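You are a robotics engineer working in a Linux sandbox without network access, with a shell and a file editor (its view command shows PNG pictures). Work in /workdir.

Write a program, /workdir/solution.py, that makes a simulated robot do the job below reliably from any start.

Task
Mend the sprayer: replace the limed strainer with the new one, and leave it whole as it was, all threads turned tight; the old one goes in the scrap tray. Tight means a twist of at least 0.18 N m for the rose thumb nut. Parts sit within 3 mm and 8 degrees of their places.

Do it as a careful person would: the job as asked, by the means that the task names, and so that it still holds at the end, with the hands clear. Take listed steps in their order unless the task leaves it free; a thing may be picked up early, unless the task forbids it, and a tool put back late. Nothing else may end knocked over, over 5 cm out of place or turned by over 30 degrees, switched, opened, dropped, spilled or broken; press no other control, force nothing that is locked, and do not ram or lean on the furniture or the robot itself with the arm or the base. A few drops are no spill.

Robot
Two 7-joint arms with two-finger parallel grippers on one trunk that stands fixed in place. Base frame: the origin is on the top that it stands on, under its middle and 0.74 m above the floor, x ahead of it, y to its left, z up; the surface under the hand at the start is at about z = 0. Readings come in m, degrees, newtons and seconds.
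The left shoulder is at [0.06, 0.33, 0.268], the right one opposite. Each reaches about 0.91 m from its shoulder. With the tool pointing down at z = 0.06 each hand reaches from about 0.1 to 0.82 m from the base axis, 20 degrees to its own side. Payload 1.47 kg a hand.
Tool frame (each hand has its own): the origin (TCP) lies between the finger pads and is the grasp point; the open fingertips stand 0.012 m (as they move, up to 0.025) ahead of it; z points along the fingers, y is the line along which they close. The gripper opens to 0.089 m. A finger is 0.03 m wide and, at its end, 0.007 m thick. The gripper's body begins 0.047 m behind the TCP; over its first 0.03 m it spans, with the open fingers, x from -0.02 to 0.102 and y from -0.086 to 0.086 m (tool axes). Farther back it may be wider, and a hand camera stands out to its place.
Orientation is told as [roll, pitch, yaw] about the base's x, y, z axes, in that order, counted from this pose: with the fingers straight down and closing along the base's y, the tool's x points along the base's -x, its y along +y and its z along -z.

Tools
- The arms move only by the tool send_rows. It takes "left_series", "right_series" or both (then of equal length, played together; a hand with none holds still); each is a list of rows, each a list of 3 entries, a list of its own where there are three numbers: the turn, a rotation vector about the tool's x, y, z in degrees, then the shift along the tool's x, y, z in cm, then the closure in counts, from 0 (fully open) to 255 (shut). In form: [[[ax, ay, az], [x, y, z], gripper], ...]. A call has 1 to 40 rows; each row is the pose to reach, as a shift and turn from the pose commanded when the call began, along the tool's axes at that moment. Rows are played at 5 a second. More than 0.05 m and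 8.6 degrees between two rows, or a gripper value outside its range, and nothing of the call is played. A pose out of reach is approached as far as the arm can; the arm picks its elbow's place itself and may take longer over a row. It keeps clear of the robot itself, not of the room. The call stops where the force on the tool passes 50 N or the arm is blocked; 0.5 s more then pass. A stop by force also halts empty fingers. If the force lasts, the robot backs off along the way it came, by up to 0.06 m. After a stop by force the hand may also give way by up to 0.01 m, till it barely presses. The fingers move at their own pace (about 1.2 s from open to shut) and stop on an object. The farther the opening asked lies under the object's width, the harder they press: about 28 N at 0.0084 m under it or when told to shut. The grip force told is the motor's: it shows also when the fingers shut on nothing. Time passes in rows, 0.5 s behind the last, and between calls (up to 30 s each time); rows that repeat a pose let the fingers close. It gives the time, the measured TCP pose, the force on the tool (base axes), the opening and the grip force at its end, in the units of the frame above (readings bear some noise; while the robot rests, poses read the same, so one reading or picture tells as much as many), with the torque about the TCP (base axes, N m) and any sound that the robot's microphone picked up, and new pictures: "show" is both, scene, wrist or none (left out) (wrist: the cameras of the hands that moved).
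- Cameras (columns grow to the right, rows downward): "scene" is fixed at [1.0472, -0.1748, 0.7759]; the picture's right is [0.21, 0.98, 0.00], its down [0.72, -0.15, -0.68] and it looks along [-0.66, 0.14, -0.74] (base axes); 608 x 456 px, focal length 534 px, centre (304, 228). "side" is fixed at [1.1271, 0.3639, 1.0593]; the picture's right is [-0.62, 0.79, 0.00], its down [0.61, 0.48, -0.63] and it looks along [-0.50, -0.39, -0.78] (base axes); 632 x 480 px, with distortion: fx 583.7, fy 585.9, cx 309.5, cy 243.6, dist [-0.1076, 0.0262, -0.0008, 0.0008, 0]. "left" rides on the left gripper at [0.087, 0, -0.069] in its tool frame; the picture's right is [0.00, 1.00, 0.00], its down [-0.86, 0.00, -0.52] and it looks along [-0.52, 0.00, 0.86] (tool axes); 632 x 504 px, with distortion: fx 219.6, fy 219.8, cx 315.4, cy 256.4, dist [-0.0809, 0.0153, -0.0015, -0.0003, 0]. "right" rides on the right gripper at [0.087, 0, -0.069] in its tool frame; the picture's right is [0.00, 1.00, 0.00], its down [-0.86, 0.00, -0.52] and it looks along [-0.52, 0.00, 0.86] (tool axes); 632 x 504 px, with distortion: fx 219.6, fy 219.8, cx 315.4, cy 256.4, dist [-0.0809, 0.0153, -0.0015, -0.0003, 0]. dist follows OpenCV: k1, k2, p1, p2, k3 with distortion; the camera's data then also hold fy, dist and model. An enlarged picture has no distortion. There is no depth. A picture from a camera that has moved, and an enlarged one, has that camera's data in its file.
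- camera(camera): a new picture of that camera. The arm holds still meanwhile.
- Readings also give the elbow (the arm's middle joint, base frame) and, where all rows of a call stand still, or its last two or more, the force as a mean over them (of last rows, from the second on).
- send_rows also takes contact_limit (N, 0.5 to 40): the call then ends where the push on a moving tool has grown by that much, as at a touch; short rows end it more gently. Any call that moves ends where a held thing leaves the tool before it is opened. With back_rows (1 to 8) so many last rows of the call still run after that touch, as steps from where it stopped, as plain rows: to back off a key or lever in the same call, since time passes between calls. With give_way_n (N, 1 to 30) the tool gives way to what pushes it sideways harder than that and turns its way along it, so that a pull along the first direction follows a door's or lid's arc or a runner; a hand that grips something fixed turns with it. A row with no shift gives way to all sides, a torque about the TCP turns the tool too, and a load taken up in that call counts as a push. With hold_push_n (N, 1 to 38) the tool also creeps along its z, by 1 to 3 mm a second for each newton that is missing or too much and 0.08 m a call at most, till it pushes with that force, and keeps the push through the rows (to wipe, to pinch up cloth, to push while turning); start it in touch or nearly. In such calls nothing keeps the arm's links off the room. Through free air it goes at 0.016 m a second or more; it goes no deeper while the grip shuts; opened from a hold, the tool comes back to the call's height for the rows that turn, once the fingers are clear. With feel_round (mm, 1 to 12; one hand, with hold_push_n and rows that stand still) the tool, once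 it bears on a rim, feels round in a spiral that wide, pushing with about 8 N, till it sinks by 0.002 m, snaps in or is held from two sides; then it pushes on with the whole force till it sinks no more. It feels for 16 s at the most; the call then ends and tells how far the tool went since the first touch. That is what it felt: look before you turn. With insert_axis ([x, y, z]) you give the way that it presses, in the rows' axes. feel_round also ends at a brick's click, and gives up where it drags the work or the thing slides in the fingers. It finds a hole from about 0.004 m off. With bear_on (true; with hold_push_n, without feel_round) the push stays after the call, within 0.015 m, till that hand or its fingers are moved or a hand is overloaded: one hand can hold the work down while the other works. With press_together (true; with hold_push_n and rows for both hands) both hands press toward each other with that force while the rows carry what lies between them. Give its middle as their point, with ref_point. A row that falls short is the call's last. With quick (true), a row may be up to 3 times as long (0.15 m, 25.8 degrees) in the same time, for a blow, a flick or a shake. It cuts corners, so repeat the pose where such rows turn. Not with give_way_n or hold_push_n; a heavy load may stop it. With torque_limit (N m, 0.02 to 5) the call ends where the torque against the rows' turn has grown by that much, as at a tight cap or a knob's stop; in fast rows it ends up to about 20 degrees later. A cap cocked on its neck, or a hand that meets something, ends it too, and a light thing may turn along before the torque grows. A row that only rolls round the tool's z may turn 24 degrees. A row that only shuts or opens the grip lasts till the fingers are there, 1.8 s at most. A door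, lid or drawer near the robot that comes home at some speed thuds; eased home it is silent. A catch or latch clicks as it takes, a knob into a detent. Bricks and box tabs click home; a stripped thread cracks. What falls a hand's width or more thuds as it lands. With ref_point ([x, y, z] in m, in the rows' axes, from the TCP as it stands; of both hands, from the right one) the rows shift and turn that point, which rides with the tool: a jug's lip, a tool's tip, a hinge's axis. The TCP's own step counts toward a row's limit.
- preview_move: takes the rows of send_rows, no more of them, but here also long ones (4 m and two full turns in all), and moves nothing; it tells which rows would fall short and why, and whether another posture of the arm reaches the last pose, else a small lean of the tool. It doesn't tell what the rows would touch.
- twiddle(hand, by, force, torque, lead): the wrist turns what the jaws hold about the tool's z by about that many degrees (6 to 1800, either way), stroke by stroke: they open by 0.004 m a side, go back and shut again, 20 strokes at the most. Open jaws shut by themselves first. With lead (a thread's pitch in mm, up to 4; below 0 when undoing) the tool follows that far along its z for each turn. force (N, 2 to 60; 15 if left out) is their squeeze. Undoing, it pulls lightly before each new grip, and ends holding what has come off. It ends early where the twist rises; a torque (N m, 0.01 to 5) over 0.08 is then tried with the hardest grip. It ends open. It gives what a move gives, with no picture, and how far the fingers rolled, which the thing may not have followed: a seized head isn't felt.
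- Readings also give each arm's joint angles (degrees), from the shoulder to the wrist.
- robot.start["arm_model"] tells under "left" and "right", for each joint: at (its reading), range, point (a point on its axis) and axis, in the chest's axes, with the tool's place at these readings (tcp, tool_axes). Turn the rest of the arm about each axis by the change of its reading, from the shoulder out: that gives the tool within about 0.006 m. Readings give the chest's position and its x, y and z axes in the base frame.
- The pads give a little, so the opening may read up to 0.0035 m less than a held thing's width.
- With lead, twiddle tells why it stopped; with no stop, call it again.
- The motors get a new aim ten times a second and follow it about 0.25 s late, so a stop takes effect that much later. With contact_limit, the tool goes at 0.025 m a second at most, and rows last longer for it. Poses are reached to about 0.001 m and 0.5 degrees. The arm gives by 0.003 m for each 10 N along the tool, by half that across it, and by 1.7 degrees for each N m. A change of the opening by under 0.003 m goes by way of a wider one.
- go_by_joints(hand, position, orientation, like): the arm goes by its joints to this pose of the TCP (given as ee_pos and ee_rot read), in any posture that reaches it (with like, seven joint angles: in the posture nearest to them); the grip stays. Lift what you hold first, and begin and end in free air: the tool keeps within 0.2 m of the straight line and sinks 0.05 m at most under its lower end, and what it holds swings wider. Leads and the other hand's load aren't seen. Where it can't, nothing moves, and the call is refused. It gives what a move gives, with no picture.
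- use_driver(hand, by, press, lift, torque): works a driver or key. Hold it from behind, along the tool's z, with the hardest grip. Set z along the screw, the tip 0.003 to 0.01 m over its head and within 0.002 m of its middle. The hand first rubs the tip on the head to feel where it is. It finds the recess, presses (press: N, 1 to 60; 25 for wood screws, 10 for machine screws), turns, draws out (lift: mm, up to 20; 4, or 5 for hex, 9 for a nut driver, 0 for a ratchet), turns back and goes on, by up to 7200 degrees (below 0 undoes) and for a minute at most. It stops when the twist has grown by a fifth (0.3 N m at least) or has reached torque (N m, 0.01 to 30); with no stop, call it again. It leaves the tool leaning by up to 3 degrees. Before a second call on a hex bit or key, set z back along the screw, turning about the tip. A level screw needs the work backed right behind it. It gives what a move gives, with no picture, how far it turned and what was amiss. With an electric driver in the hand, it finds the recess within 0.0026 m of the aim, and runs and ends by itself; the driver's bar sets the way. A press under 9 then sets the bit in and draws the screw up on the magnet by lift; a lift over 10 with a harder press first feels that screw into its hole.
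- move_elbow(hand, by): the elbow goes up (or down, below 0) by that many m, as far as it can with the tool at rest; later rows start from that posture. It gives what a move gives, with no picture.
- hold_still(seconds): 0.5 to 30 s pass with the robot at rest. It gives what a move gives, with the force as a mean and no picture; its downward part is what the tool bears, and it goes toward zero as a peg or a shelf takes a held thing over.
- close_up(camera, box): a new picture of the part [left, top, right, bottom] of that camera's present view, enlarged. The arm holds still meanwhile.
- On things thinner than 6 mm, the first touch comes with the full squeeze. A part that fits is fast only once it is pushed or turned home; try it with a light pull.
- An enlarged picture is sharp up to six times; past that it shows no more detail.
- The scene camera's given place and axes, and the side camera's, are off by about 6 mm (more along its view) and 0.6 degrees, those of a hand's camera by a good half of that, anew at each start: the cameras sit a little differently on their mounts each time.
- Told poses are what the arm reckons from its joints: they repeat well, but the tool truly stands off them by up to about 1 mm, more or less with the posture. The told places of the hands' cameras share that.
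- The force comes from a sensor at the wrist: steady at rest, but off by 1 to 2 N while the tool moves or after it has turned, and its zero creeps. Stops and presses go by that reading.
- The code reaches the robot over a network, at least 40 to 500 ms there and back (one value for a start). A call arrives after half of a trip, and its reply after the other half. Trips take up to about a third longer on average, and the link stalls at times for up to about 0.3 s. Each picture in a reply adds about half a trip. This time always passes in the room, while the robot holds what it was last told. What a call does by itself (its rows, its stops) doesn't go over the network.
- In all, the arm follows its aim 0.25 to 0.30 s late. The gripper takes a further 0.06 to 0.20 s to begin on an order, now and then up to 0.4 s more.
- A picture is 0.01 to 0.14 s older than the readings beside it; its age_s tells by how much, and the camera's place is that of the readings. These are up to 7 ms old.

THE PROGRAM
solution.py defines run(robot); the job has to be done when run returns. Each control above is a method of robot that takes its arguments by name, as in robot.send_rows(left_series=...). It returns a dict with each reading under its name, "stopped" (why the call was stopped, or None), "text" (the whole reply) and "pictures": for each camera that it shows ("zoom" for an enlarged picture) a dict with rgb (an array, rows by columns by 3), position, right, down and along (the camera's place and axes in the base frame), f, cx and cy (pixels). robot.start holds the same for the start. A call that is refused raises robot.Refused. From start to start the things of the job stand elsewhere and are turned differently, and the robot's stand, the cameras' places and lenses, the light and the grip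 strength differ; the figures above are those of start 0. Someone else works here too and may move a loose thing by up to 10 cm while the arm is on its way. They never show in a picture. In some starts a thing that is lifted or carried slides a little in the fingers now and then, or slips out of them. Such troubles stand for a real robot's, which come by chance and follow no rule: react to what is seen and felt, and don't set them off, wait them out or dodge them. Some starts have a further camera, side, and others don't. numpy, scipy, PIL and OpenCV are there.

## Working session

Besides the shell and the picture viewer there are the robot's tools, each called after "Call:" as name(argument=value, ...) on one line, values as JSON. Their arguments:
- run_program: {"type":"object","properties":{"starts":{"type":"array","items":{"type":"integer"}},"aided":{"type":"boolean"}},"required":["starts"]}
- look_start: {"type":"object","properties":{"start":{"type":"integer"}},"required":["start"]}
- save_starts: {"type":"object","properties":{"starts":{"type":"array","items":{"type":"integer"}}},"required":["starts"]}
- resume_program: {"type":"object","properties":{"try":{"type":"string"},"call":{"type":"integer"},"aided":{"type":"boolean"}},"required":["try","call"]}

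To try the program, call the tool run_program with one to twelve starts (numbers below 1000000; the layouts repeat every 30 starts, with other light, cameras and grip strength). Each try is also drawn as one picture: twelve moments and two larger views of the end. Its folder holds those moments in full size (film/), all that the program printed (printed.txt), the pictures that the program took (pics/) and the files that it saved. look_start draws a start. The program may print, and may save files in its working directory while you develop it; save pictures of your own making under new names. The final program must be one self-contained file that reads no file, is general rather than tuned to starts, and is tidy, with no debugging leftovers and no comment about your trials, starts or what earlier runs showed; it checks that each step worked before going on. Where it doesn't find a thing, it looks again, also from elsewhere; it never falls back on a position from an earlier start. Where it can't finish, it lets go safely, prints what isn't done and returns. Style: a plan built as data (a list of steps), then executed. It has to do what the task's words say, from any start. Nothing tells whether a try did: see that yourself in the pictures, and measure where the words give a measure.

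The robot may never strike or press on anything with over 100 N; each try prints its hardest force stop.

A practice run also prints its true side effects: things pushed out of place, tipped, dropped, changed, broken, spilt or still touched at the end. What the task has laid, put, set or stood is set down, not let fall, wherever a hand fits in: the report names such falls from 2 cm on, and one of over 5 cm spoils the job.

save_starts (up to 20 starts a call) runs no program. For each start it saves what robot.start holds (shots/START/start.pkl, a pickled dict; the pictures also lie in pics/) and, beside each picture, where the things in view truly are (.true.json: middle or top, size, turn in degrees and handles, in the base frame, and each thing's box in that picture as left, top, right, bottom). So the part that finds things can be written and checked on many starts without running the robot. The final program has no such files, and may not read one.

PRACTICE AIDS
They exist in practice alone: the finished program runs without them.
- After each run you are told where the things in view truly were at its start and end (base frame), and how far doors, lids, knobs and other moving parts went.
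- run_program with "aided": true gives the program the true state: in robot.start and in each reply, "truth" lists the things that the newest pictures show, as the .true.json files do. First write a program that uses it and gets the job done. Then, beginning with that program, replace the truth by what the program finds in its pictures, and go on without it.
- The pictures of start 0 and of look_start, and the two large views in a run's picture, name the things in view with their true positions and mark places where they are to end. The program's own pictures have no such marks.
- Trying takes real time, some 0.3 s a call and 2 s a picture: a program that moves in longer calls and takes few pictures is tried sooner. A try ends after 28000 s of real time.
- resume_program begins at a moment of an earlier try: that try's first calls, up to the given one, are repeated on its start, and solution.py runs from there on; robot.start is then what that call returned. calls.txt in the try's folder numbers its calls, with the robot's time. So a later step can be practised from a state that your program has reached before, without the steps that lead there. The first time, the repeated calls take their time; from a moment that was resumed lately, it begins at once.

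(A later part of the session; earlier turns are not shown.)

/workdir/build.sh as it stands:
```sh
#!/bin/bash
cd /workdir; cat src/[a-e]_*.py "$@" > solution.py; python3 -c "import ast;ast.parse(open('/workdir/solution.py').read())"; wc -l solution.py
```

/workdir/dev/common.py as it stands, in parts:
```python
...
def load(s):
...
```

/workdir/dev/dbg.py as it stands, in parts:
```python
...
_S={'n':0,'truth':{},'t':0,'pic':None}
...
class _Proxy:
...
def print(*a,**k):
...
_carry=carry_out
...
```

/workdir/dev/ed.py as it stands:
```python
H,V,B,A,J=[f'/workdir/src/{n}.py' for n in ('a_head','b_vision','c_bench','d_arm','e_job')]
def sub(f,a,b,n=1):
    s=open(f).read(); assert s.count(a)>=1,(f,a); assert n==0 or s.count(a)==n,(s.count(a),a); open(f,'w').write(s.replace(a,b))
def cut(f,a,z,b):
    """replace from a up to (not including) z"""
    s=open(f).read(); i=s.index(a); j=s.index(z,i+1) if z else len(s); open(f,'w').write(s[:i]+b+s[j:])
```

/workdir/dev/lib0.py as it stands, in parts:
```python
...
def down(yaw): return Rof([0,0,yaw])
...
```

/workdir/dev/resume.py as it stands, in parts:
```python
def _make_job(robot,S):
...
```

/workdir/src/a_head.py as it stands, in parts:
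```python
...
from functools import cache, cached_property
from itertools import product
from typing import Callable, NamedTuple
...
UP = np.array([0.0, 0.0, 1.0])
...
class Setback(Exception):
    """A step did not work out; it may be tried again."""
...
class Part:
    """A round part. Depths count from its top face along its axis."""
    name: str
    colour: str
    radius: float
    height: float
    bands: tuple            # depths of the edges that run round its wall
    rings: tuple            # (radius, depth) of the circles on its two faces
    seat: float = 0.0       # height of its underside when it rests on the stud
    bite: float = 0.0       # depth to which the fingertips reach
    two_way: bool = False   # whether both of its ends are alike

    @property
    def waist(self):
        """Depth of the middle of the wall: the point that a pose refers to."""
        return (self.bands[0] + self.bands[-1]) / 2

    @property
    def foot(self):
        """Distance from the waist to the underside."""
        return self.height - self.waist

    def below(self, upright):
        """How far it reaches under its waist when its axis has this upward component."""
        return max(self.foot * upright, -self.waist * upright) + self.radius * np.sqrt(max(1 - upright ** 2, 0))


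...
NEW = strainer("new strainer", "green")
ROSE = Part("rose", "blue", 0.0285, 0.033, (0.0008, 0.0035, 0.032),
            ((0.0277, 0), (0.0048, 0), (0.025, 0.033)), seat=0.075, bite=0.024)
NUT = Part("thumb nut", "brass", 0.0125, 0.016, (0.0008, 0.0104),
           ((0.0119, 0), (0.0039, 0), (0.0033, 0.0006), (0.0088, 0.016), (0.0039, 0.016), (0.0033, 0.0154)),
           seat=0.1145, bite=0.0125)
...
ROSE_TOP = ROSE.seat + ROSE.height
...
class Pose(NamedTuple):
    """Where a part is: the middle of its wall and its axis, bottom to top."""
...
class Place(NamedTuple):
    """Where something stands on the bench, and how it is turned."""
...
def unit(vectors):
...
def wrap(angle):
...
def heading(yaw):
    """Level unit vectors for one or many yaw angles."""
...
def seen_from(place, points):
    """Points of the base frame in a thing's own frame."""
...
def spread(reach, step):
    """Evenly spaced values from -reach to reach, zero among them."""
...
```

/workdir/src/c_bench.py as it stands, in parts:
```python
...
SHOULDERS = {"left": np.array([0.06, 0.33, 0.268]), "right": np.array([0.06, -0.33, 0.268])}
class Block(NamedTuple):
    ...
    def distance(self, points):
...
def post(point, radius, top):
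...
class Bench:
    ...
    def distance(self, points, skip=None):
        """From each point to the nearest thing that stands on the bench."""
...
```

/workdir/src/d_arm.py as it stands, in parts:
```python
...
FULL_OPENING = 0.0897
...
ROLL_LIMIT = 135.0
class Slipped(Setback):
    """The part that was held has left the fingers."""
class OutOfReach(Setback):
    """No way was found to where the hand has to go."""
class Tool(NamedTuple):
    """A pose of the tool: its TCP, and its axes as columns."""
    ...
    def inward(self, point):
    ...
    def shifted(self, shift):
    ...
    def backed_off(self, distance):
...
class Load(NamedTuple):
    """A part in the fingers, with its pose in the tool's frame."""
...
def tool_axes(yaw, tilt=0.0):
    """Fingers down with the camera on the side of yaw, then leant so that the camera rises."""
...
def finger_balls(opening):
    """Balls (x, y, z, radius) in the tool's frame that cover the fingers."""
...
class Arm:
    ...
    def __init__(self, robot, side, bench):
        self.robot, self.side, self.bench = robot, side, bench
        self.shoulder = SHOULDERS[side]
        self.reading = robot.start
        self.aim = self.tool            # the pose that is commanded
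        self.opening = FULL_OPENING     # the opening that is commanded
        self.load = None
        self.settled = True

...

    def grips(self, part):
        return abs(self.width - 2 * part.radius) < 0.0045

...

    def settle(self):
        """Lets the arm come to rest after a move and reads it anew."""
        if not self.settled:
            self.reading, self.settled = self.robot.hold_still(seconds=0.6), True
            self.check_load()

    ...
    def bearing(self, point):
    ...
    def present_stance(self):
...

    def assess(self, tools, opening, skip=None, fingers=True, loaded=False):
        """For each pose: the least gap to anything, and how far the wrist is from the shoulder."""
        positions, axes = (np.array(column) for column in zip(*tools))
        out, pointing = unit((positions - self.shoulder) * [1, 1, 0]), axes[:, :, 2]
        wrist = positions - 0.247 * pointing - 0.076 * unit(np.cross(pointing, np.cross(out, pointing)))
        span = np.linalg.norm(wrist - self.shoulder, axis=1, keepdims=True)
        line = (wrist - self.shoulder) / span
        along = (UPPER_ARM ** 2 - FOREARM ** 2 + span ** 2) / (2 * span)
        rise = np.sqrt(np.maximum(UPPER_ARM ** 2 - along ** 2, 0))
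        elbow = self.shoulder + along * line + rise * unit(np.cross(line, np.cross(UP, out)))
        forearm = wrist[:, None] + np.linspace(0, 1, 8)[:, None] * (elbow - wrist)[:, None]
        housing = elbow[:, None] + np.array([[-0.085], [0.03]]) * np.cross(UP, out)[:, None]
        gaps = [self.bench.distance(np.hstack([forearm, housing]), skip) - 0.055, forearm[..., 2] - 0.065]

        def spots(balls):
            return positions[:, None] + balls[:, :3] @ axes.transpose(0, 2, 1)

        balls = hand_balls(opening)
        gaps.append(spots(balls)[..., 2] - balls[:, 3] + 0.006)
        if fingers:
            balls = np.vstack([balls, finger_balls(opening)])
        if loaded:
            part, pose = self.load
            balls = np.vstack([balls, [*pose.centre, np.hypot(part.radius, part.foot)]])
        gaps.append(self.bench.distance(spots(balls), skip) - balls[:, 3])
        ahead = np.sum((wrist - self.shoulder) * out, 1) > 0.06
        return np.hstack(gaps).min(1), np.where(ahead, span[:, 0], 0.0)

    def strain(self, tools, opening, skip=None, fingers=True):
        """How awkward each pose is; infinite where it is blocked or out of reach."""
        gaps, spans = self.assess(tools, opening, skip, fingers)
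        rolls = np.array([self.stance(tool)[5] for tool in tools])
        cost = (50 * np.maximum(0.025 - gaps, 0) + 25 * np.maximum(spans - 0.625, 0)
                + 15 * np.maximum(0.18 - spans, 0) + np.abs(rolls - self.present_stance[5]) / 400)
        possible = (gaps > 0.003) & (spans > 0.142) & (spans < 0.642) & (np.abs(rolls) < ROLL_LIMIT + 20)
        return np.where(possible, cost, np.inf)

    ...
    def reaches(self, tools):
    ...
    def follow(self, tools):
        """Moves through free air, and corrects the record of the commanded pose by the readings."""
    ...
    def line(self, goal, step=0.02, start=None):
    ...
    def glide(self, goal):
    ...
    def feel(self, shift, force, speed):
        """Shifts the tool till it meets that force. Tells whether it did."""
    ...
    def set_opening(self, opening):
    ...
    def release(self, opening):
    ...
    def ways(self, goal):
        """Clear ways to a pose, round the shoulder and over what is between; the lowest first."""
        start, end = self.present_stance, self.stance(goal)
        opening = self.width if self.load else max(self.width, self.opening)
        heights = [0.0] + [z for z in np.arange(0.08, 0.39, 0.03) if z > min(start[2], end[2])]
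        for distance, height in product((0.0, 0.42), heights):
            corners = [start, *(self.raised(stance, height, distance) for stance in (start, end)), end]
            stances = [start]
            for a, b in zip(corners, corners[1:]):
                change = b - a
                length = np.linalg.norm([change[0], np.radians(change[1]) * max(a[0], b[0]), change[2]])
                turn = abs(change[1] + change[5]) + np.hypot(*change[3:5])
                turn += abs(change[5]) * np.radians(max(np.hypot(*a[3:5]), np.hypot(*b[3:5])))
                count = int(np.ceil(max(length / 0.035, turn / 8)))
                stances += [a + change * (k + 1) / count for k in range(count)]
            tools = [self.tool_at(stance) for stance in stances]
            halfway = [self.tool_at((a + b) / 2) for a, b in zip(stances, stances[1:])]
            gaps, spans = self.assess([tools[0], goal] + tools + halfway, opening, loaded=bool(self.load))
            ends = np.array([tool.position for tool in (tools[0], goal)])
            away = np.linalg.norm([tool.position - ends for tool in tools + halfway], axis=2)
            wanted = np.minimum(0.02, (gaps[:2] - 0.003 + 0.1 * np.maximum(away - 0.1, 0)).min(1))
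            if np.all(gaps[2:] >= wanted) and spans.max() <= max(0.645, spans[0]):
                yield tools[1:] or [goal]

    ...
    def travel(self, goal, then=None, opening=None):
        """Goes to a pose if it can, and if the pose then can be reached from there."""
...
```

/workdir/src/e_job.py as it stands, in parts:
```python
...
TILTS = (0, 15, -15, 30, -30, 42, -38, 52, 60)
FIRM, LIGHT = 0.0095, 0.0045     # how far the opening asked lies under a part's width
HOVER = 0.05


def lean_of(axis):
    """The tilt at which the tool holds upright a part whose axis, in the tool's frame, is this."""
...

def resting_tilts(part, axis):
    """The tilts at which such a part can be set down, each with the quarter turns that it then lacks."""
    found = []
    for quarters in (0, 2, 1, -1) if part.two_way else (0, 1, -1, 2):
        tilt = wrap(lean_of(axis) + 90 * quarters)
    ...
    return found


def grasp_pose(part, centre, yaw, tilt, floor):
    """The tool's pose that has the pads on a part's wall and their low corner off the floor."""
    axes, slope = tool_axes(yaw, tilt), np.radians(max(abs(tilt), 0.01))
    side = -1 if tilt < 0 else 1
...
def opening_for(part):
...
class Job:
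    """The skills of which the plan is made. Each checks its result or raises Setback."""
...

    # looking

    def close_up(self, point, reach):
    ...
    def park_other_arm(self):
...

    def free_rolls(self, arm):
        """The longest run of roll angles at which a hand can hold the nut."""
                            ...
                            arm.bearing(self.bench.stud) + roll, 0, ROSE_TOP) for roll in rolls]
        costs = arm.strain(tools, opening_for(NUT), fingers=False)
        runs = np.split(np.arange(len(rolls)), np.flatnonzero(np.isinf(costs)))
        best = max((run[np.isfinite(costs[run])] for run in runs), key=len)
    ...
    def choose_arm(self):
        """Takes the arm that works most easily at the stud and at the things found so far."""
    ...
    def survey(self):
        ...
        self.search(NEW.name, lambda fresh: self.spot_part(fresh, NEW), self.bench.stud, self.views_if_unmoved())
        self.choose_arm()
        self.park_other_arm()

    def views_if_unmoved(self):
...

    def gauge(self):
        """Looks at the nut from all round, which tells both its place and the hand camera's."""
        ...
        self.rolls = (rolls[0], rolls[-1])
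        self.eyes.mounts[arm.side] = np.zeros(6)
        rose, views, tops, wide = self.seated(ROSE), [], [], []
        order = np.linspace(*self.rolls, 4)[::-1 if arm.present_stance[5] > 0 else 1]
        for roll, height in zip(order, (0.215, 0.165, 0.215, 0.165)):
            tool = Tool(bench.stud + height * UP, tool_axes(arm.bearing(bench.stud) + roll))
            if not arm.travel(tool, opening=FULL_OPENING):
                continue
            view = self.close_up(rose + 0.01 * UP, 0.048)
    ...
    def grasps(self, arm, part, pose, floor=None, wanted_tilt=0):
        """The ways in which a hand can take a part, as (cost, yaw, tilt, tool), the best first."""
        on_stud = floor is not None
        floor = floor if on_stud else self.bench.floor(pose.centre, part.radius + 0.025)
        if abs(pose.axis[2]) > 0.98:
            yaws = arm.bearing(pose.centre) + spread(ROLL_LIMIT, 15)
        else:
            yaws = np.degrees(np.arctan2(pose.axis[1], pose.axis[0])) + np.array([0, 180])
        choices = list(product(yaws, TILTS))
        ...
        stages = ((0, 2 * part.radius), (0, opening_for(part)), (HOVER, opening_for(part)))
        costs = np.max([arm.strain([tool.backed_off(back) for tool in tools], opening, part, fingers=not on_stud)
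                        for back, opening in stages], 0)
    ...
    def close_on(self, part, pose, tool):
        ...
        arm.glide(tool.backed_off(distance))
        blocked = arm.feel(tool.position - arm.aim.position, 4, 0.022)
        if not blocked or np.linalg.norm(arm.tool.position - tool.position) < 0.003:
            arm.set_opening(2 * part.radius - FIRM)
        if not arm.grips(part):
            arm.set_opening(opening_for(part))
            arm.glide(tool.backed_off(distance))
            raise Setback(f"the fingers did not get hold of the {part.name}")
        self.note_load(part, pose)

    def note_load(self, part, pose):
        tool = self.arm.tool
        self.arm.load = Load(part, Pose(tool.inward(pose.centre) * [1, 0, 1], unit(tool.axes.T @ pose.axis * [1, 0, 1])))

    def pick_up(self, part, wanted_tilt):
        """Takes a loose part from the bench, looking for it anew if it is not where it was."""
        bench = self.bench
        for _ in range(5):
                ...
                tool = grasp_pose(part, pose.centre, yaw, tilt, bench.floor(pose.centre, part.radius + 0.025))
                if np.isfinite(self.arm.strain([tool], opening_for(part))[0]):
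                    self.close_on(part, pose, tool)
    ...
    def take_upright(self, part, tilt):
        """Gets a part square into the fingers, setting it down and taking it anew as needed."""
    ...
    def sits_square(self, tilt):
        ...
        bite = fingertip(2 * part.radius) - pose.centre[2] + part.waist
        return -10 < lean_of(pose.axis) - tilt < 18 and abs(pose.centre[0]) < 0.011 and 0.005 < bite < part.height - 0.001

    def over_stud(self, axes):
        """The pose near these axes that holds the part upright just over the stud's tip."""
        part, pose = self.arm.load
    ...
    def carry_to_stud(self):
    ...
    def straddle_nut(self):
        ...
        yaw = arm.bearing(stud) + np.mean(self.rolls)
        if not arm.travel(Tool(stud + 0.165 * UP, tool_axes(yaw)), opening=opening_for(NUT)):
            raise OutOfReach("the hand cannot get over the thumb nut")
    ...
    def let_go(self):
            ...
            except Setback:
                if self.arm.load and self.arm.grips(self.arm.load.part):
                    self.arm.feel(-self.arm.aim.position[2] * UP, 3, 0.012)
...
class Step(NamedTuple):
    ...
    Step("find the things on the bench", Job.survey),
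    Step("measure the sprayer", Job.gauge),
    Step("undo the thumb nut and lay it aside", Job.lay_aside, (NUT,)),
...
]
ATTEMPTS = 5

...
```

```bash
cd /workdir && W=200 ./lg 014_start36 0 30; echo; W=200 ./lg 014_start33 70 99; echo;  W=200 ./lg 014_start31 96 118
```

```text
[1 0] TRUTH {new strainer: ([.214 -.248 .011] 0 89.0) spray rose: ([.1 -.15 .092] 0 .0) rose thumb nut: ([.1 -.15 .116] 0 .0)}
[1 0] fit_upright scene rose -> Fit([ .0996 -.1498 .0916] [0. 0. 1.] e=.38 c=.91) .1s
[1 0] find_leaflet -> ((-.1274 -.0958 73.25) .3239) 1.8s
[1 0] find_handle -> (92.0 1.0023) .0s
[1 0] spot_tray -> True (.1935 .1573 118.0) .9s
[2 0] fit_resting right new strainer -> Fit([ .2146 -.2504 .0196] [0. 0. 1.] e=.52 c=.88) 1.4s
[2 0] tray_tilt -> (0 .7506) .1s
[2 0] tray_tilt -> (0 .2853) .0s
[2 0] choose_arm -> None left .3s
[4 6.5] r 4 [.4712 -.4873 .4201] [.0 -.1 23.8] F [.6 -.1 .3] Mz .02 w .0889 .0
[5 7.4] r move hand=right by=.3 [.4712 -.4874 .4201] [.0 -.1 23.8] F [.5 -.1 .5] Mz .01 w .0889 .1 right hand out of reach approached as far as the arm can: row 1
[7 10.4] r 11 [.3493 -.2522 .5994] [-.3 .1 60.2] F [1.7 -.2 1.6] Mz .03 w .0889 .1
[8 11.3] r move hand=right by=.3 [.3495 -.2527 .5996] [-.2 .1 60.1] F [1.7 -.2 1.3] Mz .04 w .0889 .1 right hand out of reach approached as far as the arm can: row 1
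[8 11.3] ### Done: find the things on the bench.
[9 11.3] preview left hand would fall short: row 11 12 13 (row 11: the arm would meet the other arm; short by .033 m and 3.0 degrees; another posture of the arm reaches the last pose)
[10 11.3] preview left hand would fall short: row 11 12 13 14 (row 11: the arm would meet the other arm; short by .032 m and 3.0 degrees; another posture of the arm reaches the last pose)
[12 15.2] l 14 [.0995 -.1494 .165] [.1 -.3 49.7] F [-.3 .0 .6] Mz .0 w .0889 .1
[12 15.2] TRUTH {leaflet: ([-.217 -.072 .133] 0 74.0) scrap tray: ([.189 .155 .014] 0 118.0)}
[13 16.1] l move hand=left by=.3 [.0995 -.1494 .165] [.1 -.2 49.6] F [-.7 -.1 .5] Mz .0 w .0889 .0 left hand out of reach approached as far as the arm can: row 1
[14 17.3] l hold [.0995 -.1494 .165] [.1 -.2 49.6] F [-.5 .0 .3] Mz .0 w .0889 .0
[15 17.3] fit_part left rose -> Fit([ .1004 -.153 .0993] [0. 0. 1.] e=.38 c=.93) .1s
[15 17.3] fit_upright left thumb nut -> Fit([ .1003 -.1532 .1261] [0. 0. 1.] e=.43 c=.90) .0s
[16 17.3] preview left hand would fall short: row 3 4 5 6 7 8 9 10 11 12 (row 3: the arm would meet the other arm; short by .005 m and 9.0 degrees; another posture of the arm reaches the last pose)
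[17 17.3] preview left hand would fall short: row 4 5 6 7 8 9 10 11 12 13 (row 4: the arm would meet the other arm; short by .004 m and 9.0 degrees; another posture of the arm reaches the last pose)
[18 17.3] preview 3 4 5 6 7 8 9 10 11 12 13 14 15 16 17 18 19 20 21 22 23 (row 3: the arm would meet the other arm; short by .0 m and 8.0 degrees; another posture of the arm reaches the last pose)
[19 17.3] preview 4 5 6 7 8 9 10 11 12 13 14 15 16 17 18 19 20 21 22 23 24 (row 4: the arm would meet the other arm; short by .0 m and 9.0 degrees; another posture of the arm reaches the last pose)
[19 17.3] ### Setback while trying to measure the sprayer: the thumb nut is not seen clearly from above.
[20 17.3] preview left hand would fall short: row 4 5 6 7 8 9 10 11 12 (row 4: the arm would meet the other arm; short by .003 m and 6.0 degrees; another posture of the arm reaches the last pose)
[21 17.3] preview left hand would fall short: row 5 6 7 8 9 10 11 12 13 (row 5: the arm would meet the other arm; short by .004 m and 8.0 degrees; another posture of the arm reaches the last pose)
[23 19.0] l 1 [.0995 -.1494 .165] [.1 -.2 49.6] F [-.5 .0 .5] Mz .0 w .0889 .1
[24 19.9] l move hand=left by=.3 [.0995 -.1494 .165] [.1 -.2 49.6] F [-.5 -.1 .2] Mz .0 w .0889 .1 left hand out of reach approached as far as the arm can: row 1
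[25 21.0] l hold [.0995 -.1494 .165] [.1 -.2 49.6] F [-.6 -.1 .3] Mz .0 w .0889 .0
[26 21.0] fit_part left rose -> Fit([ .1005 -.1528 .099 ] [0. 0. 1.] e=.38 c=.93) .1s
[26 21.0] fit_upright left thumb nut -> Fit([ .1005 -.153 .1258] [0. 0. 1.] e=.43 c=.90) .0s
[27 21.0] preview left hand would fall short: row 3 4 5 6 7 8 9 10 11 12 (row 3: the arm would meet the other arm; short by .005 m and 9.0 degrees; another posture of the arm reaches the last pose)
[28 21.0] preview left hand would fall short: row 4 5 6 7 8 9 10 11 12 13 (row 4: the arm would meet the other arm; short by .004 m and 9.0 degrees; another posture of the arm reaches the last pose)
[29 21.0] preview 3 4 5 6 7 8 9 10 11 12 13 14 15 16 17 18 19 20 21 22 23 (row 3: the arm would meet the other arm; short by .0 m and 8.0 degrees; another posture of the arm reaches the last pose)
[30 21.0] preview 4 5 6 7 8 9 10 11 12 13 14 15 16 17 18 19 20 21 22 23 24 (row 4: the arm would meet the other arm; short by .0 m and 9.0 degrees; another posture of the arm reaches the last pose)
[30 21.0] ### Setback while trying to measure the sprayer: the thumb nut is not seen clearly from above.

[70 145.1] l 5 contact=5 [.5993 .0489 .149] [.2 -.1 -72.6] F [.0 .3 -.5] Mz -.01 w .0248 24.5
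[70 145.1] TRUTH {rose thumb nut: ([.6 .048 .128] 0 1.0)}
[71 146.9] l 5 contact=10 [.5992 .0493 .1713] [.2 -.1 -72.6] F [.1 -.2 -.5] Mz .0 w .0248 25.2
[71 146.9] TRUTH {rose thumb nut: ([.6 .049 .151] 0 1.0)}
[72 148.3] l hold [.5992 .0492 .1706] [.1 .0 -72.6] F [-.2 -.2 -.6] Mz .0 w .0248 25.2
[72 148.3] TRUTH {rose thumb nut: ([.6 .049 .15] 0 1.0)}
[73 148.3] TRUTH {limed strainer: ([.6 .05 .092] 0 90.0)}
[73 148.3] fit_held left thumb nut -> Fit([.6002 .0467 .1506] [-0. .01 1. ] e=.43 c=.84) .2s
[73 148.3] inspect_load -> True ([-.0027 .0002 .02 ] [ .0097 -0. -1. ]) .2s
[76 148.3] spot_tray -> True (.293 .1735 156.0) 1.2s
[78 154.7] l 7 [.5967 .1917 .0789] [-.4 1.0 -59.6] F [.1 -.3 -.1] Mz .0 w .0148 .1 heard: thud stopped in row 7 (left hand): the held thing left the tool; the commanded pose is now the measured one
[78 154.7] TRUTH {rose thumb nut: ([.785 .09 .013] 90 116.0)}
[78 154.7] ### Setback while trying to undo the thumb nut and lay it aside: the thumb nut left the fingers.
[79 156.3] l 1 [.5966 .1916 .0788] [-.4 1.0 -59.6] F [-.2 -.4 .2] Mz .0 w .042 .1
[79 156.3] TRUTH {rose thumb nut: ([.834 -.007 .013] 90 -64.0)}
[80 158.0] l 4 [.5963 .192 .1481] [-.4 1.0 -59.7] F [-.1 -.5 .0] Mz .0 w .042 .1
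[80 158.0] TRUTH {rose thumb nut: ([.837 -.014 .013] 90 -64.0)}
[81 159.4] l hold [.5968 .1919 .1492] [-.4 1.0 -59.6] F [-.1 -.6 -.2] Mz -.01 w .042 .2
[85 159.4] fit_resting side thumb nut -> Fit([.4473 .0109 .017 ] [-.91 -.02 -.42] e=.22 c=.49) 1.9s
[86 159.4] fit_resting scene thumb nut -> Fit([ .8373 -.022 .0125] [ .89 .46 -0. ] e=.36 c=.98) 1.7s
[87 159.4] fit_resting left thumb nut -> Fit([ .3963 -.0052 .0053] [-0. .46 -.89] e=.23 c=.53) 1.6s
[88 159.4] fit_resting scene thumb nut -> Fit([ .5262 -.0381 .0125] [ .94 -.35 -0. ] e=.19 c=.35) 1.8s
[88 159.4] fit_resting scene thumb nut -> Fit([.5934 .0506 .1205] [ .92 -.39 -0. ] e=.16 c=.27) 1.7s
[88 159.4] fit_resting scene thumb nut -> Fit([.577 .029 .0935] [ .92 -.39 -0. ] e=.16 c=.35) 1.8s
[89 159.4] fit_resting side thumb nut -> Fit([ .6634 -.0502 .0125] [ .64 .77 -0. ] e=.14 c=.29) 1.7s
[89 159.4] fit_resting side thumb nut -> Fit([.582 .0542 .1205] [ .62 .79 -0. ] e=.15 c=.23) 1.9s
[89 159.4] fit_resting side thumb nut -> Fit([.6165 .0359 .0935] [ .91 .42 -0. ] e=.14 c=.31) 2.6s
[89 159.4] ### Setback while trying to undo the thumb nut and lay it aside: the hand cannot get at the thumb nut.
[91 184.8] l 18 [.5441 .2054 .1796] [-.2 .0 165.6] F [-.4 -.1 -.3] Mz .01 w .042 .1
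[91 184.8] ### Setback while trying to undo the thumb nut and lay it aside: the hand cannot get at the thumb nut.
[93 186.2] l 1 [.5442 .2049 .1799] [-.2 .0 165.8] F [-.1 -.4 .0] Mz .0 w .042 .1
[93 186.2] ### Setback while trying to undo the thumb nut and lay it aside: the hand cannot get at the thumb nut.
[95 187.6] l 1 [.5442 .2049 .18] [-.2 .0 165.8] F [.0 -.2 .1] Mz .0 w .042 .2
[95 187.6] ### Setback while trying to undo the thumb nut and lay it aside: the hand cannot get at the thumb nut.
[96 189.1] l 1 [.5442 .2049 .1799] [-.2 .0 165.3] F [.2 .0 .3] Mz .0 w .056 .1
[98 191.2] l 5 [.5438 .206 .3295] [.2 .0 165.2] F [-.1 .0 -.2] Mz .01 w .056 .1
[98 191.2] ### Not done: undo the thumb nut and lay it aside; lift the rose off and lay it aside; put the limed strainer in the scrap tray; put the new strainer on the stud; put the rose back; put the
[98 191.2] ### cpu 26

[96 180.1] l 14 contact=10 [.5985 .0499 .1555] [.0 .1 -72.3] F [-.3 .5 -.6] Mz .01 w .0468 .1 stopped in row 13 (left hand): the held thing left the tool; the commanded pose is now the measured one
[96 180.1] TRUTH {spray rose: ([.6 .049 .092] 0 95.0)}
[96 180.1] ### Setback while trying to lift the rose off and lay it aside: the rose left the fingers.
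[97 181.5] l 1 [.5988 .0496 .1569] [.1 .0 -72.3] F [.3 -.3 -.2] Mz .0 w .074 .0
[98 182.6] l 1 [.5987 .0496 .1692] [.1 .0 -72.3] F [.3 -.1 -.2] Mz .01 w .074 .2
[99 184.0] l hold [.5987 .0495 .1691] [.1 .0 -72.3] F [.1 -.1 -.4] Mz .01 w .074 .0
[100 184.0] fit_upright left rose -> Fit([.5998 .0488 .0916] [0. 0. 1.] e=.37 c=.94) .1s
[100 184.0] fit_upright left stud -> Fit([.5995 .0498 .115 ] [0. 0. 1.] e=.42 c=.80) .0s
[100 184.0] is_on_stud rose -> True [.5996 .0497 0. ] .1s
[102 187.2] l 8 [.6002 .0504 .1667] [.3 .0 -132.4] F [.1 1.2 -.7] Mz .0 w .074 .1
[102 187.2] hover_for rose -> (47.5512 0) .0s
[103 188.6] l hold [.6 .0501 .1664] [.3 .0 -132.3] F [.2 1.0 -.5] Mz .01 w .074 .0
[104 188.6] fit_upright left rose -> Fit([.5995 .0494 .0916] [0. 0. 1.] e=.38 c=.95) .1s
[105 190.2] l 1 [.5992 .0492 .1663] [.3 .0 -132.3] F [.0 .7 -.5] Mz .01 w .074 .1
[106 193.8] l 14 contact=4 [.6 .0488 .1059] [-.1 .1 -132.3] F [.0 .0 .1] Mz .0 w .074 .2
[107 195.2] l 1 [.5998 .049 .1061] [-.1 .1 -132.3] F [-.6 -.1 .1] Mz .01 w .058 27.8
[108 198.9] l 14 contact=10 [.5997 .0491 .1739] [-.1 .1 -132.3] F [.3 .0 -.7] Mz -.01 w .058 28.2
[108 198.9] TRUTH {spray rose: ([.6 .049 .16] 0 95.0)}
[109 200.3] l hold [.5998 .049 .174] [-.1 .1 -132.3] F [.2 .0 -1.1] Mz -.01 w .058 27.7
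[110 200.3] fit_held left rose -> Fit([.5992 .0488 .1581] [-0. -0. 1.] e=.43 c=.96) .2s
[110 200.3] inspect_load -> True ([-.0006 -.0003 .0159] [-.0018 0. -1. ]) .2s
[113 200.3] spot_tray -> True (.2558 .1233 163.0) 1.7s
[115 207.1] l 8 [.4799 .2101 .0784] [.1 .0 -128.5] F [.0 .0 -.2] Mz -.02 w .0468 .0 heard: thud stopped in row 8 (left hand): the held thing left the tool; the commanded pose is now the measured one
[115 207.1] TRUTH {spray rose: ([.521 .163 .017] 0 111.0)}
[115 207.1] ### Setback while trying to lift the rose off and lay it aside: the rose left the fingers.
[116 208.7] l 1 [.4801 .2101 .0785] [.1 .0 -128.5] F [.0 .1 -.1] Mz -.01 w .074 .0
[117 210.4] l 4 [.4802 .2103 .1491] [.2 .1 -128.5] F [.4 .4 -.3] Mz -.01 w .074 .1
[118 211.8] l hold [.4802 .2104 .1487] [.1 .0 -128.5] F [.6 .3 -.3] Mz -.01 w .074 .0
```

View /workdir/runs/014_start33/film.png

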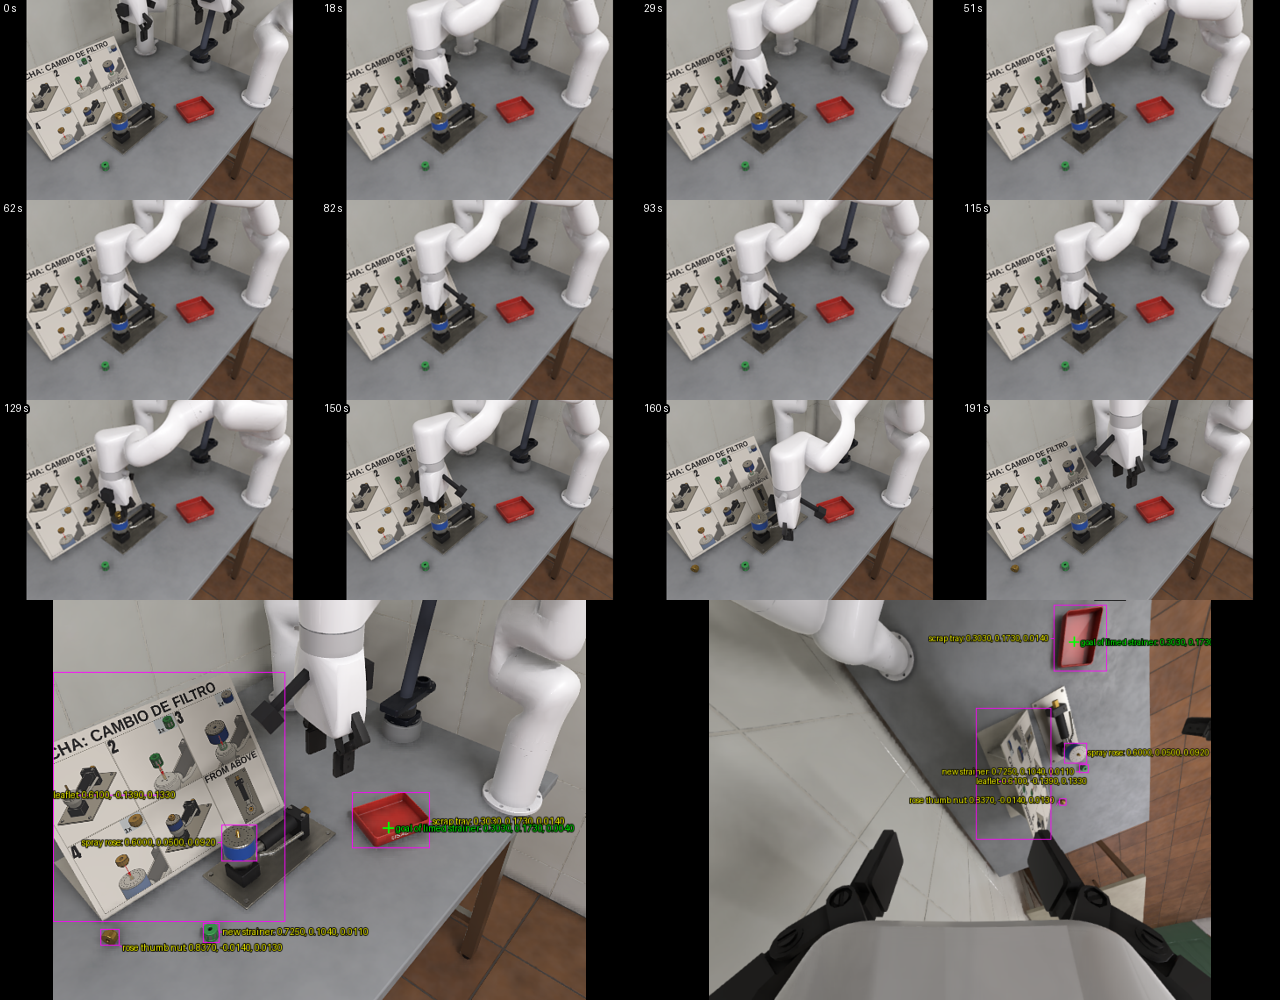

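```bash
cd /workdir && python3 - <<'E'
exec(open('dev/ed.py').read())
# --- other arm as an obstacle, leeway for the fingers, gentler carrying, general grip check
sub(A,'''        self.shoulder = SHOULDERS[side]
''','''        self.shoulder = SHOULDERS[side]
        self.other_arm = post(self.shoulder * [1, -1, 1], 0.11, 0.6)
''')
cut(A,'    def grips(self, part):','    def settle(','''    @property
    def gripping(self):
        """Whether something keeps the fingers from closing as far as they were asked to."""
        return self.width > self.opening + 0.0025

    def grips(self, part):
        """Whether the fingers are shut across a part's diameter."""
        return self.gripping and abs(self.width - 2 * part.radius) < 0.0045

    def check_load(self):
        if self.load and not self.gripping:
            raise Slipped(f"the {self.load.part.name} left the fingers")

''')
sub(A,'def assess(self, tools, opening, skip=None, fingers=True, loaded=False):','def assess(self, tools, opening, skip=None, leeway=0.0, loaded=False):')
sub(A,'''"""For each pose: the least gap to anything, and how far the wrist is from the shoulder."""''',
'''"""For each pose: the least gap to anything, and how far the wrist is from the shoulder.

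        The part to skip is no obstacle, and the fingers' gaps count as wider by the leeway.
        """''')
sub(A,'''        if fingers:
            balls = np.vstack([balls, finger_balls(opening)])
''','''        gaps.append(self.other_arm.distance(spots(balls)) - balls[:, 3] + np.maximum(0.2 - spots(balls)[..., 2], 0))
        balls = np.vstack([balls, finger_balls(opening) - [0, 0, 0, leeway]])
''')
sub(A,'def strain(self, tools, opening, skip=None, fingers=True):','def strain(self, tools, opening, skip=None, leeway=0.0):')
sub(A,'self.assess(tools, opening, skip, fingers)','self.assess(tools, opening, skip, leeway)')
sub(A,'''count = int(np.ceil(max(length / 0.035, turn / 8)))''','''count = int(np.ceil(max(length / (0.018 if self.load else 0.035), turn / 8)))''')
sub(J,'fingers=False','leeway=BY_FEEL',0)
sub(J,'''HOVER = 0.05
''','''HOVER = 0.05
BY_FEEL = 0.05                   # leeway for the fingers round the stud, where they go by feel
''')
cut(J,'def resting_tilts(','\n\ndef grasp_pose','''def is_askew(axis):
    """Whether a part with this axis, in the tool's frame, is pinched at its rims or ends."""
    return abs(axis[1]) > 0.35


def resting_tilts(part, axis):
    """The tilts at which such a part can be set down, each with the new grips that it then needs."""
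    found = []
    for quarters in (1, -1, 0, 2) if is_askew(axis) else (0, 2, 1, -1) if part.two_way else (0, 1, -1, 2):
        tilt = wrap(lean_of(axis) + 90 * quarters)
        if min(TILTS) - 12 <= tilt <= max(TILTS) + 12:
            grips = 3 if is_askew(axis) else abs(quarters) % (2 if part.two_way else 4)
            found.append((float(np.clip(tilt, min(TILTS), max(TILTS))), grips))
    return found
''')
sub(J,'''        on_stud = floor is not None
        floor = floor if on_stud else self.bench.floor(pose.centre, part.radius + 0.025)
''','''        leeway = self.leeway if floor is None else BY_FEEL
        floor = self.bench.floor(pose.centre, part.radius + 0.025) if floor is None else floor
''')
sub(J,'''pose.axis[0])) + np.array([0, 180])''','''pose.axis[0])) + np.arange(0, 360, 30)''')
sub(J,'opening, part, fingers=not on_stud)','opening, part, leeway)')
sub(J,'if np.isfinite(self.arm.strain([tool], opening_for(part))[0]):','if np.isfinite(self.arm.strain([tool], opening_for(part), leeway=self.leeway + 0.002)[0]):')
sub(J,'''    # looking
''','''    @property
    def leeway(self):
        """After setbacks the fingers may feel their way into gaps that look too narrow."""
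        return min(0.004 * self.setbacks, 0.018)

    # looking
''')
cut(J,'        blocked = arm.feel(tool.position - arm.aim.position, 4, 0.022)','    def pick_up(','''        blocked = arm.feel(tool.position - arm.aim.position, 4, 0.022)
        askew = is_askew(tool.axes.T @ pose.axis)
        if not blocked or np.linalg.norm(arm.tool.position - tool.position) < 0.003:
            arm.set_opening((part.height if askew else 2 * part.radius) - FIRM)
        if not (arm.gripping if askew else arm.grips(part)):
            arm.set_opening(opening_for(part))
            arm.glide(tool.backed_off(distance))
            raise Setback(f"the fingers did not get hold of the {part.name}")
        self.note_load(part, pose)

    def note_load(self, part, pose):
        """Records a part as held; the pads have centred it and, unless it is askew, squared it."""
        centre, axis = self.arm.tool.inward(pose.centre), self.arm.tool.axes.T @ pose.axis
        self.arm.load = Load(part, Pose(centre * [1, 0, 1], axis if is_askew(axis) else unit(axis * [1, 0, 1])))

''')
cut(J,'        return -10 < lean_of(pose.axis) - tilt','\n    def over_stud','''        return (self.arm.grips(part) and not is_askew(pose.axis) and -10 < lean_of(pose.axis) - tilt < 18
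                and abs(pose.centre[0]) < 0.011 and 0.005 < bite < part.height - 0.001)
''')
sub(J,'if self.arm.load and self.arm.grips(self.arm.load.part):','if self.arm.load and self.arm.gripping:')
# --- rolls checked with the arm itself; the other arm gets a try
cut(J,'    def free_rolls(self, arm):','        runs = np.split','''    def at_nut(self, arm, roll):
        """The pose in which a hand holds the nut when that is screwed down."""
        stud = self.bench.stud
        return grasp_pose(NUT, stud + (ROSE_TOP + NUT.foot) * UP, arm.bearing(stud) + roll, 0, ROSE_TOP)

    def over_nut(self, roll, height):
        return Tool(self.bench.stud + height * UP, self.at_nut(self.arm, roll).axes)

    def free_rolls(self, arm):
        """The longest run of roll angles at which a hand has room to hold the nut."""
        rolls = spread(ROLL_LIMIT, 15)
        costs = arm.strain([self.at_nut(arm, roll) for roll in rolls], opening_for(NUT), leeway=BY_FEEL)
''')
cut(J,'    def gauge(self):','        self.eyes.mounts[arm.side] = np.zeros(6)','''    def approach(self):
        """Brings the hand over the sprayer and finds how far it can roll there, changing hands if need be."""
        if self.setbacks and self.setbacks % 2 == 0:
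            self.arm = next(arm for arm in self.arms.values() if arm is not self.arm)
        self.park_other_arm()
        arm, (rolls, _) = self.arm, self.free_rolls(self.arm)
        if len(rolls) < 5 or not arm.travel(self.over_nut(rolls.mean(), 0.215), opening=opening_for(ROSE)):
            raise OutOfReach(f"the {arm.side} hand cannot get over the sprayer")
        middle = self.at_nut(arm, rolls.mean())
        self.rolls = [next((roll for roll in order if arm.reaches([middle, self.at_nut(arm, roll)])), 0)
                      for order in (rolls, rolls[::-1])]
        if self.rolls[1] - self.rolls[0] < 60:
            raise OutOfReach(f"the {arm.side} hand has no room to turn over the sprayer")

    def gauge(self):
        """Looks at the nut from all round, which tells both its place and the hand camera's."""
        arm, bench = self.arm, self.bench
''')
sub(J,'''        order = np.linspace(*self.rolls, 4)[::-1 if arm.present_stance[5] > 0 else 1]
        for roll, height in zip(order, (0.215, 0.165, 0.215, 0.165)):
            tool = Tool(bench.stud + height * UP, tool_axes(arm.bearing(bench.stud) + roll))
            if not arm.travel(tool, opening=FULL_OPENING):
''','''        order = np.linspace(*self.rolls, 4 + self.setbacks)[::-1 if arm.present_stance[5] > 0 else 1]
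        for roll, height in zip(order, cycle((0.215, 0.165))):
            if not arm.travel(self.over_nut(roll, height), opening=opening_for(ROSE)):
''')
sub(H,'from itertools import product','from itertools import cycle, product')
sub(J,'''        self.choose_arm()
        self.park_other_arm()
''','''        self.choose_arm()
''')
sub(J,'''    Step("measure the sprayer", Job.gauge),''','''    Step("bring a hand over the sprayer", Job.approach),
    Step("measure the sprayer", Job.gauge),''')
sub(J,'''        if not arm.travel(Tool(stud + 0.165 * UP, tool_axes(yaw)), opening=opening_for(NUT)):''','''        if not arm.travel(self.over_nut(np.mean(self.rolls), 0.165), opening=opening_for(NUT)):''')
sub(J,'ATTEMPTS = 5','ATTEMPTS = 8')
E
grep -n "grips(\|gripping\|LIGHT" src/*.py; cat dev/resume.py dev/e5.py; grep -h " [lr] [0-9]* torque" runs/014_start3[0-5]/log.txt | awk '{for(i=1;i<=NF;i++) if($i=="w") print $(i+1), $(i+2)}' | sort | awk 'NR%4==1'
```

```text
src/d_arm.py:108:    def gripping(self):
src/d_arm.py:112:    def grips(self, part):
src/d_arm.py:114:        return self.gripping and abs(self.width - 2 * part.radius) < 0.0045
src/d_arm.py:117:        if self.load and not self.gripping:
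src/e_job.py:6:FIRM, LIGHT = 0.0095, 0.0045     # how far the opening asked lies under a part's width
src/e_job.py:297:        if not (arm.gripping if askew else arm.grips(part)):
src/e_job.py:537:        return (self.arm.grips(part) and not is_askew(pose.axis) and -10 < lean_of(pose.axis) - tilt < 18
src/e_job.py:624:        if not self.arm.grips(NUT):
src/e_job.py:653:                resisted = self.stroke(low - high, LIGHT, -0.0008 * (count == 0), torque_limit=0.1)
src/e_job.py:709:                if self.arm.load and self.arm.gripping:


def _make_job(robot,S):
    pics={}
    for c in S['gains']: pics[c]=robot.camera(camera=c)['pictures'][c]
    robot.start=dict(robot.hold_still(seconds=0.5),pictures=pics)
    job=Job(robot); b=job.bench; P={p.name:p for p in (OLD,NEW,ROSE,NUT)}
    job.arm=job.arms[S['side']]; robot.h=S['side']
    b.stud=np.array(S['stud']); b.handle=S['handle']; b.leaflet=Place(*S['leaflet']); b.tray=Place(*S['tray'])
    b.on_stud=[P[n] for n in S['on']]; b.loose={P[n]:Pose(*np.array(v)) for n,v in S['loose'].items()}
    job.eyes.mounts[S['side']]=np.array(S['mount']); job.rolls=tuple(S['rolls']); job.arm.opening=S['opening']
    job.eyes.gains={k:np.array(v,np.float32) for k,v in S['gains'].items()}; job.overviews=job.eyes.first_views()
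    return job

_STATE={'n': 122, 'what': 'put the limed strainer in the scrap tray', 'side': 'right', 'stud': [0.3996069329314756, -0.049331737367516365, 0.0], 'handle': 2.0, 'leaflet': [0.5717000000000007, 0.11390000000000074, 13.25], 'tray': [0.6757500000000008, -0.035999999999999234, -4.0], 'on': [], 'loose': {'new strainer': [[0.26598494918978355, 0.0618237297445765, 0.01100000000000001], [0.0, 0.0, 1.0]], 'thumb nut': [[0.2807263798788343, -0.049754596927469426, 0.01100000000000001], [0.0, 0.0, 1.0]], 'rose': [[0.3996282530010416, -0.20992857060352652, 0.016499999999999987], [0.0, 0.0, 1.0]], 'limed strainer': [[0.6749738504869861, -0.035062110341869526, 0.015000000000000013], [0.0, 0.0, 1.0]]}, 'mount': [-0.004180801734776352, -0.0027962736840373564, 0.003972340746323795, 0.45549159507169074, 0.1943403763960085, 0.1899977067021473], 'rolls': [-135, 135], 'opening': 0.041999999999999996, 'gains': {'scene': [0.9944444298744202, 0.9979674220085144, 1.0102564096450806], 'right': [1.0075757503509521, 0.997245192527771, 0.9939024448394775], 'left': [1.0044742822647095, 1.0199429988861084, 0.9724137783050537], 'side': [0.988980770111084, 1.0037037134170532, 1.0064724683761597]}}
def run(robot):
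    robot=_Proxy(robot); job=_make_job(robot,_STATE); arm=job.arm
    for part in (NUT,ROSE,NEW):
        job.pick_up(part)
        up=Tool(np.array([0.52,-0.2,0.4]),tool_axes(0.0))
        print(arm.travel(up))
        try: arm.glide(Tool(np.array([0.68,-0.2,0.5]),tool_axes(0.0,90)))
        except Setback as e: print(e)
        job.inspect_load()
        for cam in ('scene','side'):
            v=job.eyes.zoom(cam,job.load_pose().centre,part.radius+0.025)
            refine(v,part,job.load_pose(),np.eye(3),())
        arm.glide(up)
        job.put_on_bench()
0.0244 10.8
0.0244 11.3
0.0245 16.3
0.0248 16.0
0.0248 16.6
0.0249 11.3
0.0253 12.2
0.0253 13.4
0.0253 13.8
0.0253 16.4
0.0253 17.1
```

```bash
cd /workdir && cat runs/01[0-4]*/log.txt | awk '{for(i=1;i<=NF;i++) if($i=="w") printf "%.3f %d\n", $(i+1), int($(i+2)/4)*4}' | sort | uniq -c | awk '{printf "%s:%s(%s) ", $2,$3,$1}'; echo; grep -h "TRUTH" runs/014_start33/log.txt | tail -3; cat runs/014_start33/state.txt | tail -1 | cut -c1-600
```

```text
0.014:0(2) 0.015:0(1) 0.016:0(1) 0.020:0(1) 0.023:20(143) 0.023:24(51) 0.023:28(2) 0.024:12(2) 0.024:16(1) 0.024:20(99) 0.024:24(194) 0.024:28(2) 0.024:8(25) 0.025:12(79) 0.025:16(30) 0.025:20(254) 0.025:24(664) 0.025:28(96) 0.025:8(43) 0.026:12(2) 0.026:16(2) 0.026:20(18) 0.026:24(147) 0.026:28(14) 0.035:0(118) 0.036:0(333) 0.041:0(105) 0.042:0(463) 0.043:0(429) 0.047:0(5) 0.056:0(6) 0.057:20(4) 0.057:24(166) 0.058:24(219) 0.058:28(47) 0.072:0(2) 0.074:0(231) 0.075:0(142) 0.089:0(340) 
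[78 154.7]      TRUTH {'rose thumb nut': ([0.785, 0.09, 0.013], 90, 116.0)}
[79 156.3]      TRUTH {'rose thumb nut': ([0.834, -0.007, 0.013], 90, -64.0)}
[80 158.0]      TRUTH {'rose thumb nut': ([0.837, -0.014, 0.013], 90, -64.0)}
{'n': 98, 'what': 'take the hand clear', 'side': 'left', 'stud': [0.5996299864866326, 0.04959213863274483, 0.0], 'handle': -180.0, 'leaflet': [0.6112000000000009, -0.05189999999999917, 176.0], 'tray': [0.29300000000000065, 0.17350000000000088, 156.0], 'on': ['limed strainer', 'rose'], 'loose': {'new strainer': [[0.7278884000124232, 0.1107016612317313, 0.030730816744860265], [0.0025038787539119027, 0.007489531137529477, 0.9999688182711127]], 'thumb nut': [[0.8373338318291845, -0.021964260043454475, 0.012499999999999956], [0.8890018628588028, 0.45790357918843383, -6.116192196069888e-17]]}, 'moun
```

```bash
cd /workdir && python3 - <<'E'
exec(open('dev/ed.py').read())
sub(A,'''        """Whether something keeps the fingers from closing as far as they were asked to."""
        return self.width > self.opening + 0.0025
''','''        return self.reading[f"{self.side}_finger_force"] > 3 and self.width > 0.008
''')
E
cat > dev/stress.py <<'E'

def _stress(job,robot,parts,count,seed):
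    rng=np.random.default_rng(seed); arm=job.arm; tr=(Setback,robot.Refused); parts=list(parts)
    for k in range(count):
        if not parts: break
        part=parts[(k//3)%len(parts)]
        if arm.load and arm.load.part is not part: _carry(Step('aside',Job.lay_aside,(arm.load.part,)),job,tr)
        def get(job):
            job.take_upright(part,0); job.carry_to_stud()
        if not _carry(Step('get',get),job,tr): print('LOST',part.name); parts.remove(part); continue
        way=heading(rng.uniform(0,360)); d=rng.uniform(0.02,0.1)
        tools=arm.line(arm.aim.shifted(way*d),0.018)
        try:
            arm.follow(tools); arm.release(2*part.radius+0.006); arm.settle()
        except Setback as e: print('drop',e)
        t,n=_S['t'],_S['n']; robot.camera(camera='scene')
        name={'rose':'spray rose','thumb nut':'rose thumb nut'}.get(part.name,part.name)
        tru=_S['truth'].get(name)
        ok=_carry(Step('recover',get),job,tr)
        print('DROP',k,'call',n,part.name,'->',seen_from(Place(*job.bench.stud[:2],job.bench.handle),tru[0]).round(3),'tilt',tru[1],'ok' if ok else 'FAILED',round(_S['t']-t),'s')
        if not ok:
            parts.remove(part); _carry(Step('go',Job.let_go),job,tr); _carry(Step('w',Job.withdraw),job,tr)
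E
(echo; echo -n "_STATE="; tail -1 runs/014_start33/state.txt; cat <<'E'
def run(robot):
    robot=_Proxy(robot); job=_make_job(robot,_STATE); job.arm.opening=0.042
    _stress(job,robot,(NUT,NEW),9,1)
E
) > dev/e6.py; ./build.sh dev/dbg.py dev/resume.py dev/stress.py dev/e6.py
```

```text
1953 solution.py
```

Call:
resume_program(try="runs/014_start33", call=81, aided=true)

```text
start 33: the program ran to its end; ended at 683 s after 633 calls; force stops 0; side effects: none; picture: runs/015_start33/film.png
truly, at the start (base frame, m): new strainer middle [0.725, 0.104, 0.011], turned 160.0 degrees; spray rose middle [0.6, 0.05, 0.092], turned 90.0 degrees; rose thumb nut middle [0.6, 0.05, 0.116], turned 90.0 degrees; gun scrap top [0.303, 0.173, 0.004], turned 156.0 degrees; leaflet middle [0.61, -0.139, 0.133], turned 175.0 degrees; scrap tray middle [0.303, 0.173, 0.014], turned 156.0 degrees
truly, at the end (base frame, m): new strainer middle [0.725, 0.104, 0.011], turned 160.0 degrees; spray rose middle [0.6, 0.05, 0.092], turned 90.0 degrees; rose thumb nut middle [0.6, 0.191, 0.008], turned 108.0 degrees; gun scrap top [0.303, 0.173, 0.004], turned 156.0 degrees; scrap tray middle [0.303, 0.173, 0.014], turned 156.0 degrees; leaflet middle [0.61, -0.143, 0.133], turned 176.0 degrees
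!! 73 heard: thud
Setback while trying to get: the thumb nut left the fingers.
Setback while trying to get: the hand cannot get at the thumb nut.
!! 129 heard: thud
Setback while trying to recover: the hand cannot get at the thumb nut.
Setback while trying to recover: the hand cannot get at the thumb nut.
Setback while trying to recover: the fingers did not get hold of the thumb nut.
Setback while trying to recover: the thumb nut cannot be brought over the stud.
Setback while trying to recover: the thumb nut cannot be brought over the stud.
Setback while trying to recover: the thumb nut cannot be brought over the stud.
Setback while trying to recover: the thumb nut cannot be brought over the stud.
Setback while trying to recover: the thumb nut cannot be brought over the stud.
DROP 0 call 130 thumb nut -> [0.092 0.075 0.012] tilt 51 FAILED 184 s
Setback while trying to get: the hand cannot get at the new strainer.
Setback while trying to get: the hand cannot get at the new strainer.
Setback while trying to get: the hand cannot get at the new strainer.
Setback while trying to get: the hand cannot get at the new strainer.
Setback while trying to get: the hand cannot get at the new strainer.
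Setback while trying to get: the hand cannot get at the new strainer.
Setback while trying to get: the hand cannot get at the new strainer.
Setback while trying to get: the hand cannot get at the new strainer.
LOST new strainer
```

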